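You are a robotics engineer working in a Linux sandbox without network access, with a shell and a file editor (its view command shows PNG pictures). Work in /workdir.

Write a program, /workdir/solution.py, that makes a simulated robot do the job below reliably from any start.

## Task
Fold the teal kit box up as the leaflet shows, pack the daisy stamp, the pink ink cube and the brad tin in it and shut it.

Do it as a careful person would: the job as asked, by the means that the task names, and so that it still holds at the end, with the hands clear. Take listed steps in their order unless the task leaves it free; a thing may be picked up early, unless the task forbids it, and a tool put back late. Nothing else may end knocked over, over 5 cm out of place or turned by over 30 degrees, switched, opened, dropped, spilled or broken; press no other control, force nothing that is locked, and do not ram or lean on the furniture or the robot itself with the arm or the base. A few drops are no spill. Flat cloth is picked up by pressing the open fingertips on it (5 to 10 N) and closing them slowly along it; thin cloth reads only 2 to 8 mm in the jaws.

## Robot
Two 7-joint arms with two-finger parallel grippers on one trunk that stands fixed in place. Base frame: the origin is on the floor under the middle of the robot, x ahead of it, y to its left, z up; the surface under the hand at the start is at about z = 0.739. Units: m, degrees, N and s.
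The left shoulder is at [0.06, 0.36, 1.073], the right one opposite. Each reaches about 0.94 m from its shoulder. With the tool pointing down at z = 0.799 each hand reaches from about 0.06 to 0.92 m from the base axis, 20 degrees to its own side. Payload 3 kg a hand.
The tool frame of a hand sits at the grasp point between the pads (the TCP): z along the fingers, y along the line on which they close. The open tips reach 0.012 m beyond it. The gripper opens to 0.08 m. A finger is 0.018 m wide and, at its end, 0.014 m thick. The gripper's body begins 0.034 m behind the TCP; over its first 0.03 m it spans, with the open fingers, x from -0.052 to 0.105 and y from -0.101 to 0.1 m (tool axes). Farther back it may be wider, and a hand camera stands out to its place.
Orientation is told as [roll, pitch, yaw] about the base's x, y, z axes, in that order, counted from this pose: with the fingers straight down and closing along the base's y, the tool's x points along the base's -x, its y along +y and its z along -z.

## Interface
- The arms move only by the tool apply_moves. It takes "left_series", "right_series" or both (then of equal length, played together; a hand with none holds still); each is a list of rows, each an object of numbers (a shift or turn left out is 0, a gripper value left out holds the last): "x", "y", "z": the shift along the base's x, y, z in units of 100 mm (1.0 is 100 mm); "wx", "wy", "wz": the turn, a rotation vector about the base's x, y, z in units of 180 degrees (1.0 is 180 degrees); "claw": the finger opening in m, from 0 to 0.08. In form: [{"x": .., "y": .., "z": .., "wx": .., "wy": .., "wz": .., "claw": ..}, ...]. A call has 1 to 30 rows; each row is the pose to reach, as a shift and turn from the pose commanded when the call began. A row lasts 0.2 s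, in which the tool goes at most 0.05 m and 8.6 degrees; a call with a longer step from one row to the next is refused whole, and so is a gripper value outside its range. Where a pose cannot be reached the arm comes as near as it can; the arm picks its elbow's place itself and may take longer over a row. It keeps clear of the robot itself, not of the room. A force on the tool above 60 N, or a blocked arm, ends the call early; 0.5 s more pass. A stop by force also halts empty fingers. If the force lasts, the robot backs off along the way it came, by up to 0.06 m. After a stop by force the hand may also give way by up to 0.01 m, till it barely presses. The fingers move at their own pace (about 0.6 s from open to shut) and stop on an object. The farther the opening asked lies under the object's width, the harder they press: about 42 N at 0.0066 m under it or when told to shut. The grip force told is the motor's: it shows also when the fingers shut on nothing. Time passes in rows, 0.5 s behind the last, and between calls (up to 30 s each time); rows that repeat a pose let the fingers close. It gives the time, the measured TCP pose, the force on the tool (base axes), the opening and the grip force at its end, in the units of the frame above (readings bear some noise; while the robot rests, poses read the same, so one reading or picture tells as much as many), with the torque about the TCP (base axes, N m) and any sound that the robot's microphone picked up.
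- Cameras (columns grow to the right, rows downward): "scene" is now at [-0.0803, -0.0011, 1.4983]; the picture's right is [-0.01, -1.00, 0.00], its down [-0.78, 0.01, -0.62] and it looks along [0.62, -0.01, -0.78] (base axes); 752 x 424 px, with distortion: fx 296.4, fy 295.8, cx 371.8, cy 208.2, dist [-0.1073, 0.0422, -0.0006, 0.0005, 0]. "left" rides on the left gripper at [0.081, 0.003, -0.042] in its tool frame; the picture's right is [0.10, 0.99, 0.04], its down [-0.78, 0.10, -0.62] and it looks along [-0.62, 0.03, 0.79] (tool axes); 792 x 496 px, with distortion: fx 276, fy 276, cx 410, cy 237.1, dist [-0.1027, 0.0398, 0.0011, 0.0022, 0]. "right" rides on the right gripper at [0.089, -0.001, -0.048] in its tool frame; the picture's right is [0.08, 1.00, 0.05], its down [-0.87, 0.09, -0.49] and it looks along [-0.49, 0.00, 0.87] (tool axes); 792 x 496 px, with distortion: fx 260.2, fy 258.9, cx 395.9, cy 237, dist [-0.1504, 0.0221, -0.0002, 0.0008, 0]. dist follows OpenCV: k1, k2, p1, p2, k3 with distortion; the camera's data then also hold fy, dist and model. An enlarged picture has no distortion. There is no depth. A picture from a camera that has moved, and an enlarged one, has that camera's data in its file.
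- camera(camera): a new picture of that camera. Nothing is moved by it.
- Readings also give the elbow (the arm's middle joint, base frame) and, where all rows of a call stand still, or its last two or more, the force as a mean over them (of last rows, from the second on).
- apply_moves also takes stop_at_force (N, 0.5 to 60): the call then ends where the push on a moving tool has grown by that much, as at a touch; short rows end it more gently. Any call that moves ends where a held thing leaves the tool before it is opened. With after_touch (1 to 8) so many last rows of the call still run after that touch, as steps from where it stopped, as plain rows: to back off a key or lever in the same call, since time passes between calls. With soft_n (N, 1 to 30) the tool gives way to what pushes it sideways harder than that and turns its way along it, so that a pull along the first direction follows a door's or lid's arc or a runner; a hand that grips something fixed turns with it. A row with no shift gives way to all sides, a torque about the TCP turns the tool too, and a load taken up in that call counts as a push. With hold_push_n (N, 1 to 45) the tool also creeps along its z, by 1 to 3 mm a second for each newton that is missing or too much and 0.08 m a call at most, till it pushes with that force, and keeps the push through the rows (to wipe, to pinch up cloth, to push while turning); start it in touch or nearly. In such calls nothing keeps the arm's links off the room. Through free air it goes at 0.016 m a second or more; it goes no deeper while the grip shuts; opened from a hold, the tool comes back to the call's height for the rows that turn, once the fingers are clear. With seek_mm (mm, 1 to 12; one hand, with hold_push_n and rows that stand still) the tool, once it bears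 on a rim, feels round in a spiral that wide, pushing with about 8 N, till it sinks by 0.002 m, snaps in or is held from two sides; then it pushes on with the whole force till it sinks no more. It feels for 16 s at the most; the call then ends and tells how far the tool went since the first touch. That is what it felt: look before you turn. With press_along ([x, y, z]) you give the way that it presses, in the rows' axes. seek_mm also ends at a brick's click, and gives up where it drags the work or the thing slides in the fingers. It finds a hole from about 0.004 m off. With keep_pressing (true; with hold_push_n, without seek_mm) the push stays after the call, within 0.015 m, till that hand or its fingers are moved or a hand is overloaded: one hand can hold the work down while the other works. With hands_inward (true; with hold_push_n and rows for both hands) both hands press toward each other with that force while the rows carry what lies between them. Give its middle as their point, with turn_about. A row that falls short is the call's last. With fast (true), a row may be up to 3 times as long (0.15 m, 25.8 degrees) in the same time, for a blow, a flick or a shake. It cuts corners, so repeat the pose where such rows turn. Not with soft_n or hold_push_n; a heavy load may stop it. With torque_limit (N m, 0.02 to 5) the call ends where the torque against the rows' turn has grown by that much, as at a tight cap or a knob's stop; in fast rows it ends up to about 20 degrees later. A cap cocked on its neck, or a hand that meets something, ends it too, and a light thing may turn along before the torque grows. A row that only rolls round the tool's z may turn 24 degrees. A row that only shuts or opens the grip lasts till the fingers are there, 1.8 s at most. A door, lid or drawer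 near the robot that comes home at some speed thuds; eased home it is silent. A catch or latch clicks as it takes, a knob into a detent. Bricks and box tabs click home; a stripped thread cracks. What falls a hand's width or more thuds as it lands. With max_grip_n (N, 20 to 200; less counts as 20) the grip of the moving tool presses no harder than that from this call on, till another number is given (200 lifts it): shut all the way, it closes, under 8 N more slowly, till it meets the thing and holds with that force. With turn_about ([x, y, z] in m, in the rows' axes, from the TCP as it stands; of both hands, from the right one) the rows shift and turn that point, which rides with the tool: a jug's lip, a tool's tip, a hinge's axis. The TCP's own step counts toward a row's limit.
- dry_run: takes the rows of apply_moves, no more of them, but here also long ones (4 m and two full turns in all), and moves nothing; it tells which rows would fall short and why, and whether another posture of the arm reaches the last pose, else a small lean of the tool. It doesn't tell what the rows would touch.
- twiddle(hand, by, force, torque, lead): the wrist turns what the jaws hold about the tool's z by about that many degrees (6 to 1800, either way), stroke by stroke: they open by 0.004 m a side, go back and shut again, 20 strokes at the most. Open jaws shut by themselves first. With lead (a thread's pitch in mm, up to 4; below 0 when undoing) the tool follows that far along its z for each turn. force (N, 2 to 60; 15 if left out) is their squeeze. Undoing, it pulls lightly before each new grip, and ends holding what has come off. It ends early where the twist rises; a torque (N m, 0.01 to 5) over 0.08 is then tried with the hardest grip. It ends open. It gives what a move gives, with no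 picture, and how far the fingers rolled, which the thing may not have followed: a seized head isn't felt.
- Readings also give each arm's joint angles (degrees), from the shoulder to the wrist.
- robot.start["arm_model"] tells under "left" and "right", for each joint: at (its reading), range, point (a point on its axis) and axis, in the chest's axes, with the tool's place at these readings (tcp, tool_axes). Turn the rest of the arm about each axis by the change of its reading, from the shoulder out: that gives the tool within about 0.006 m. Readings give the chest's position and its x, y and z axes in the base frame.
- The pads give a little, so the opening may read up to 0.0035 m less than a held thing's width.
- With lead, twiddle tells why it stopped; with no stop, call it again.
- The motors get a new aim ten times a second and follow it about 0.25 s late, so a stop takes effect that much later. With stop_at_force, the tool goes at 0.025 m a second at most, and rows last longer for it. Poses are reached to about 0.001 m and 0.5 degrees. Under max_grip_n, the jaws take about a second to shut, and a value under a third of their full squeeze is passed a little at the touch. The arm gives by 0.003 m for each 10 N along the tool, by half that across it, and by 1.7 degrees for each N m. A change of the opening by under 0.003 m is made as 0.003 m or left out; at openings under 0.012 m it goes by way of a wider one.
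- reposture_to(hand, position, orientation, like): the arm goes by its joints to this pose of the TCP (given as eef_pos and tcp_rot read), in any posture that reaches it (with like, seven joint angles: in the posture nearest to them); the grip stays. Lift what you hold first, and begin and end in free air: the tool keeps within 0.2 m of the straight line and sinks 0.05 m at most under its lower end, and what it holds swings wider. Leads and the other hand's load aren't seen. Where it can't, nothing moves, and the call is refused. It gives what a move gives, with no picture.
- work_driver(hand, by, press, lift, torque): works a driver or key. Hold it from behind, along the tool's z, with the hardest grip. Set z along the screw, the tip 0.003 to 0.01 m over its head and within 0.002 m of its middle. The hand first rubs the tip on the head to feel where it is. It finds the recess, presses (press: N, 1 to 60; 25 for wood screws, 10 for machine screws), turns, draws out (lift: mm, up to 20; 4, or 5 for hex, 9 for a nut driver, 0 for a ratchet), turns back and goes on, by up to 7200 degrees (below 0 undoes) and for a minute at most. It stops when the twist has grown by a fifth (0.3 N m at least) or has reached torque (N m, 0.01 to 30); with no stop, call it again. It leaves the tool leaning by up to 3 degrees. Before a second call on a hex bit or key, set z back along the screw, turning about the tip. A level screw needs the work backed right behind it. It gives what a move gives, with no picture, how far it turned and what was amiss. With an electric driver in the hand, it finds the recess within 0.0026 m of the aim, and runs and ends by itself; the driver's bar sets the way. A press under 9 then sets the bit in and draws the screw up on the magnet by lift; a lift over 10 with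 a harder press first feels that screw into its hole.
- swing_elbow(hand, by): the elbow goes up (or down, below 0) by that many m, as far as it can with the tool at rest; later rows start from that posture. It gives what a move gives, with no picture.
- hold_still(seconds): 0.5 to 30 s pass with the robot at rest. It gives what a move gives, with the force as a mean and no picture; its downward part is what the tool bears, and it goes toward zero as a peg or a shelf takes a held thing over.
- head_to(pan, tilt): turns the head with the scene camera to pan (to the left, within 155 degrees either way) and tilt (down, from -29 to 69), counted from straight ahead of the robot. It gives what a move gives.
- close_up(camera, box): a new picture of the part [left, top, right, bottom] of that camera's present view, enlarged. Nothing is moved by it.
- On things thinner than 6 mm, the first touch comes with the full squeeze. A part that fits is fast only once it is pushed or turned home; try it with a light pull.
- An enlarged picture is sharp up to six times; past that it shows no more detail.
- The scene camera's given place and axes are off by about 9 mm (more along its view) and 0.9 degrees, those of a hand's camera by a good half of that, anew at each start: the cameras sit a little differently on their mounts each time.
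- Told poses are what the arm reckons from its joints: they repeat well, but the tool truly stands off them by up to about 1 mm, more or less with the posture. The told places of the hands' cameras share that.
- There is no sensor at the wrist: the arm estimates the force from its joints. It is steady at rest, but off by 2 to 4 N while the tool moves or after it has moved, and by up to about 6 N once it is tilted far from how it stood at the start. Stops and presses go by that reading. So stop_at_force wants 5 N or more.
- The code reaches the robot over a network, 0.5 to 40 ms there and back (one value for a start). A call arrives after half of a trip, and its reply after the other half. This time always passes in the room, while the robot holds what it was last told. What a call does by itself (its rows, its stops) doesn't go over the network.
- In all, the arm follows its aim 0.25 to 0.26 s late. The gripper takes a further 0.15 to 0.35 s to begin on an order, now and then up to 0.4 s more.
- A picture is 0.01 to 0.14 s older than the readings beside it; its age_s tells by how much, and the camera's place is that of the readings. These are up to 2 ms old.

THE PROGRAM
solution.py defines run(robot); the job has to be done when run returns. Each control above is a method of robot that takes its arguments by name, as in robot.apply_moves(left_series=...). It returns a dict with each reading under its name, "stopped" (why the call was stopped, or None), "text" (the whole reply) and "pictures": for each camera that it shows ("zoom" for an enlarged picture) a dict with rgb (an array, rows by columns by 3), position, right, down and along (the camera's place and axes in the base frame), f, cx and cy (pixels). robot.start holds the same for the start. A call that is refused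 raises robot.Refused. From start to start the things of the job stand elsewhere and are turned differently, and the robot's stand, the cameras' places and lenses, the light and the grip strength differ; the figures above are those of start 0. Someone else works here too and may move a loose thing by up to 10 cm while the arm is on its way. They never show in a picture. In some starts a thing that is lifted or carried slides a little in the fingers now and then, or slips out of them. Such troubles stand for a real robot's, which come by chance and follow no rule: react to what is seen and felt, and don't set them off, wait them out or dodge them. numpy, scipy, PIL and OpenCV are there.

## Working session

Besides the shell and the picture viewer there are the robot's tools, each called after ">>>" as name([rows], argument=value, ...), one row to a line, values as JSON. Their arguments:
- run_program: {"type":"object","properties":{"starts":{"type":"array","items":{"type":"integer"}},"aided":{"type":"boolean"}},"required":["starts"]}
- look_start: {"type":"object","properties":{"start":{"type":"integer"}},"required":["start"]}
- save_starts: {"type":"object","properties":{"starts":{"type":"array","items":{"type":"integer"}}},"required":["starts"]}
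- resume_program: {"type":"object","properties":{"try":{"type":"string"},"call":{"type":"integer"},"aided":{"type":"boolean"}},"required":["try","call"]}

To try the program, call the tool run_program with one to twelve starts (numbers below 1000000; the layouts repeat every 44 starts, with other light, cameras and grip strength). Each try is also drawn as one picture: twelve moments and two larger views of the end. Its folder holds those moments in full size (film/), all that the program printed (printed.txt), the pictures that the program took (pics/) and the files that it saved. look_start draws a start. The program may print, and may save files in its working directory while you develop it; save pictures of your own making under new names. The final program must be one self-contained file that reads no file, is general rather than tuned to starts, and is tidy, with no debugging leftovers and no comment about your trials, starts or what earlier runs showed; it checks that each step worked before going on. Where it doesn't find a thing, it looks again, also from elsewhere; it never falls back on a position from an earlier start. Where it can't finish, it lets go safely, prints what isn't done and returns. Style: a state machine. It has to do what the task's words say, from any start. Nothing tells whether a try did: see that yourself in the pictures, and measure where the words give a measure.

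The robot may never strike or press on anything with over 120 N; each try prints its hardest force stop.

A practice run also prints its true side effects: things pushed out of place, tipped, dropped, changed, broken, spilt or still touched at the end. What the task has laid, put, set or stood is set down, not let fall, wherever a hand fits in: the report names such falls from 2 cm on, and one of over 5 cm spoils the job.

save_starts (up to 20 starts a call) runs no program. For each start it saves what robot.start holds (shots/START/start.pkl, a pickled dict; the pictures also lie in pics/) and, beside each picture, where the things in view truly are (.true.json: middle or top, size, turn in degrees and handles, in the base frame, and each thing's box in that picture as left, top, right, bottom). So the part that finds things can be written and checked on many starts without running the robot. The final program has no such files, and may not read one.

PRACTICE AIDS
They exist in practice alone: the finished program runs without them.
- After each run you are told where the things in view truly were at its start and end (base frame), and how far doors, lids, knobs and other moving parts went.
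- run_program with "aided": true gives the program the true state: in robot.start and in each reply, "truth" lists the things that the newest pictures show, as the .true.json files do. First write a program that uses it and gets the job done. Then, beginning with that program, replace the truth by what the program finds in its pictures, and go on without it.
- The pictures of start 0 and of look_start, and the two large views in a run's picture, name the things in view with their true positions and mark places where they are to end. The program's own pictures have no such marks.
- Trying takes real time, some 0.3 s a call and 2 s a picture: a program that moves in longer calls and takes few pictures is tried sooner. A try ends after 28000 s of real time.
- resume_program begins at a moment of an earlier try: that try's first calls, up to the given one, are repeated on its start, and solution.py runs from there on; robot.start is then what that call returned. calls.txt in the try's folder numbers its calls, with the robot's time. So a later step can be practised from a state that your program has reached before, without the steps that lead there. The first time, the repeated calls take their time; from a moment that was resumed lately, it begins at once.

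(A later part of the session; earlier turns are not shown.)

View /tmp/ends.png

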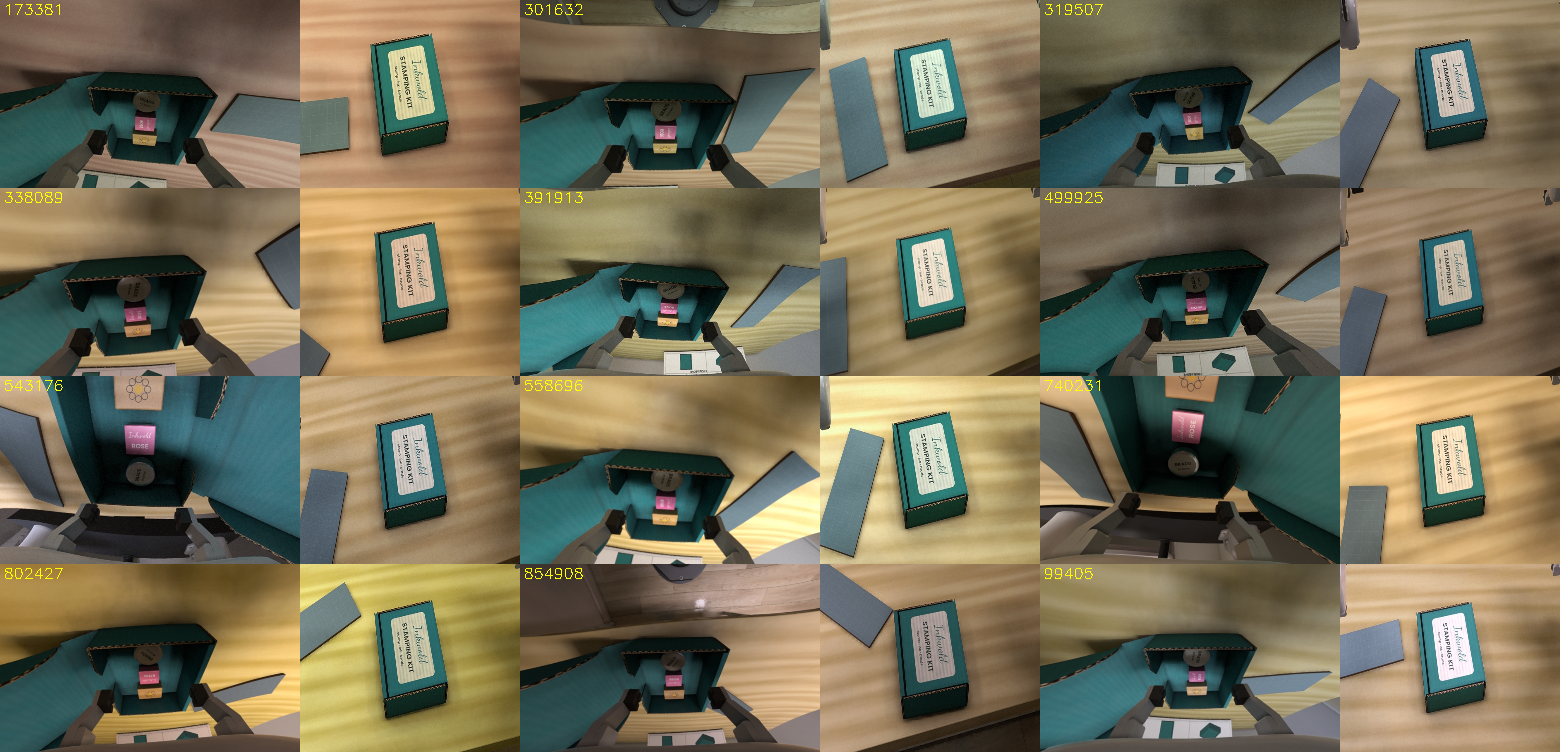

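View /tmp/setb.png

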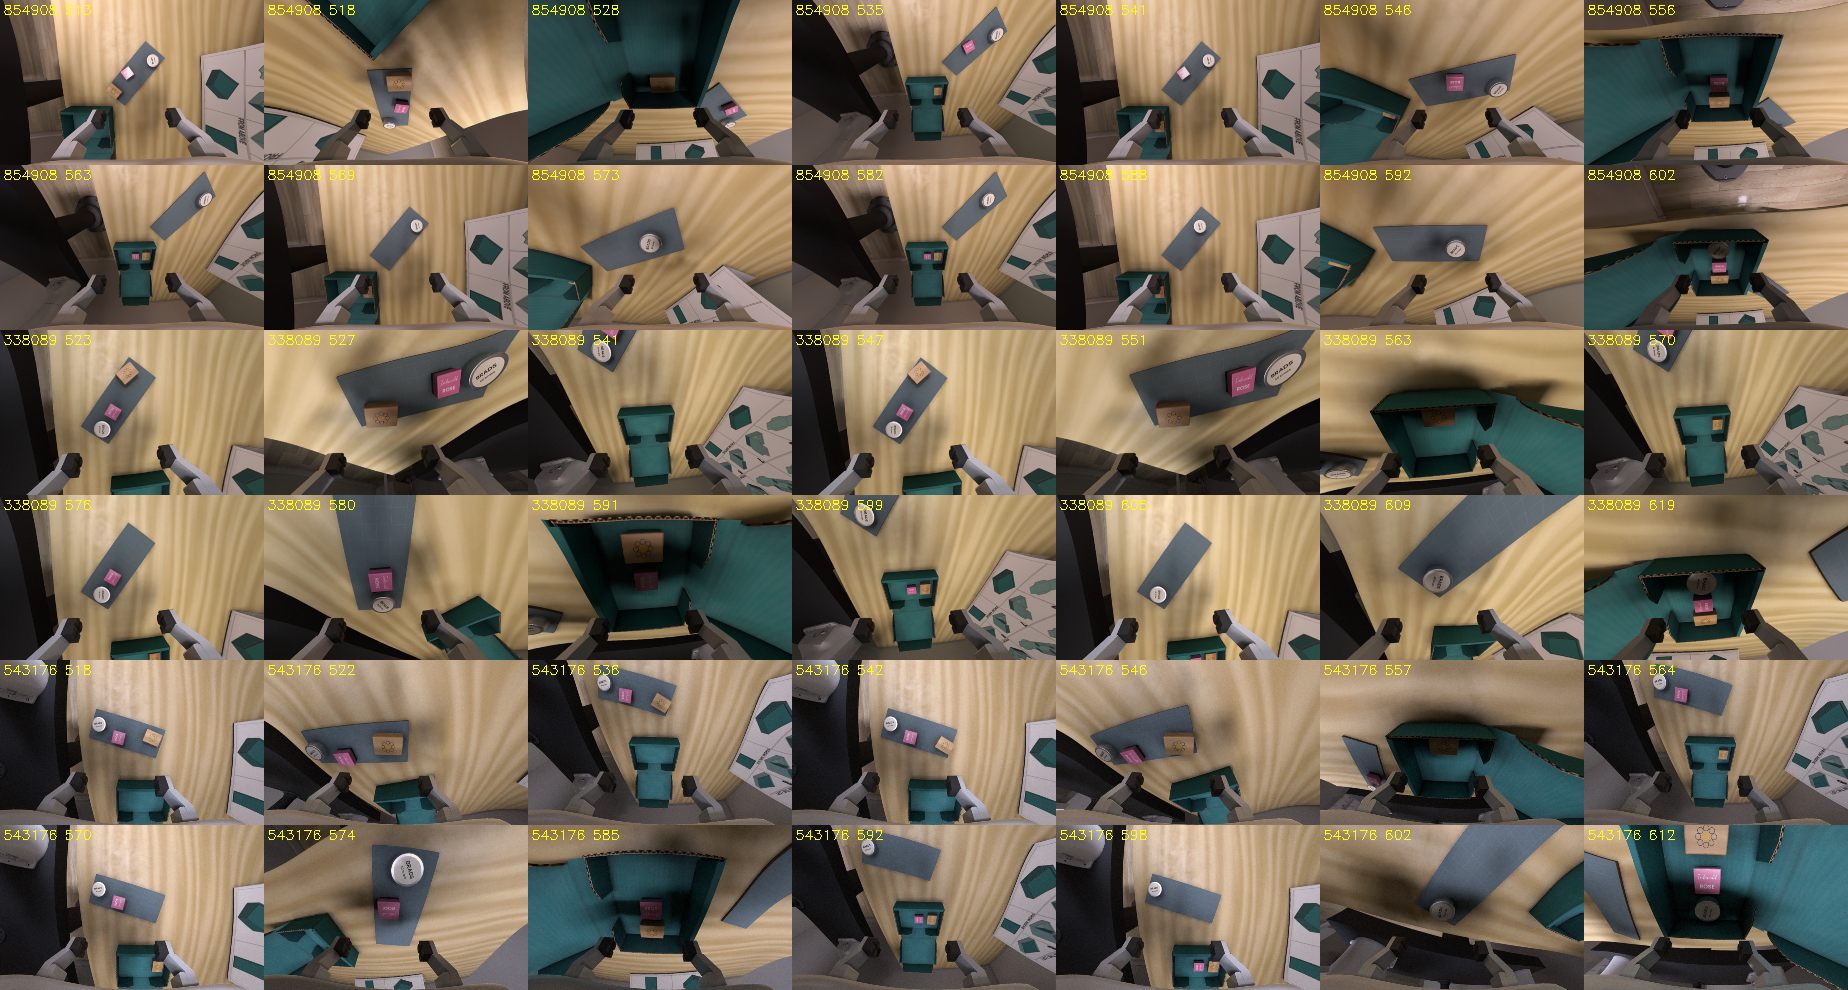

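```bash
cd /workdir; cmp solution.py bak/solution080.py && echo "solution.py = tested build"; python3 -m py_compile solution.py && echo compiles; grep -nE "open\(|pickle|imread|imwrite|np\.load|truth|OPT|BLOB|TODO|debug|run0[0-9]|start [0-9]|trial" solution.py; grep -n "print(" solution.py; grep -n "#" solution.py | grep -v -- "-----"; wc -l solution.py
```

```text
solution.py = tested build
compiles
634:    def adopt(trial):
635:        for camera, mount in zip(cameras, trial[len(free):].reshape(-1, 6)):
640:        return {**box, **dict(zip(free, trial.tolist()))}
642:    def misses(trial, matches, scale):
643:        frames = panel_frames(adopt(trial))
645:        return np.r_[np.sign(miss) * scale * np.sqrt(np.log1p((miss / scale) ** 2)), (trial - prior) / leeway]
794:        cost = self.trouble(places, np.r_[footprint(box), site.sweep], site.support)
809:        here, card = np.array([box["x"], box["y"], goal[2] + wrap(box["yaw"] - goal[2])]), footprint(box)
832:def footprint(box):
1669:            print(f"Setback in the state {state}: {setback}")
1672:    print(f"Not done: {', '.join(undone)}." if undone else "The box is folded, packed and shut.")
201:ELBOW_ROOM = 270, 690  # The arms stay inside this border until the table's end has been seen.
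855:# Each good has its slot in the tray and an outline. Its hue is stronger in one ring round its middle than in another.
1672 solution.py
```

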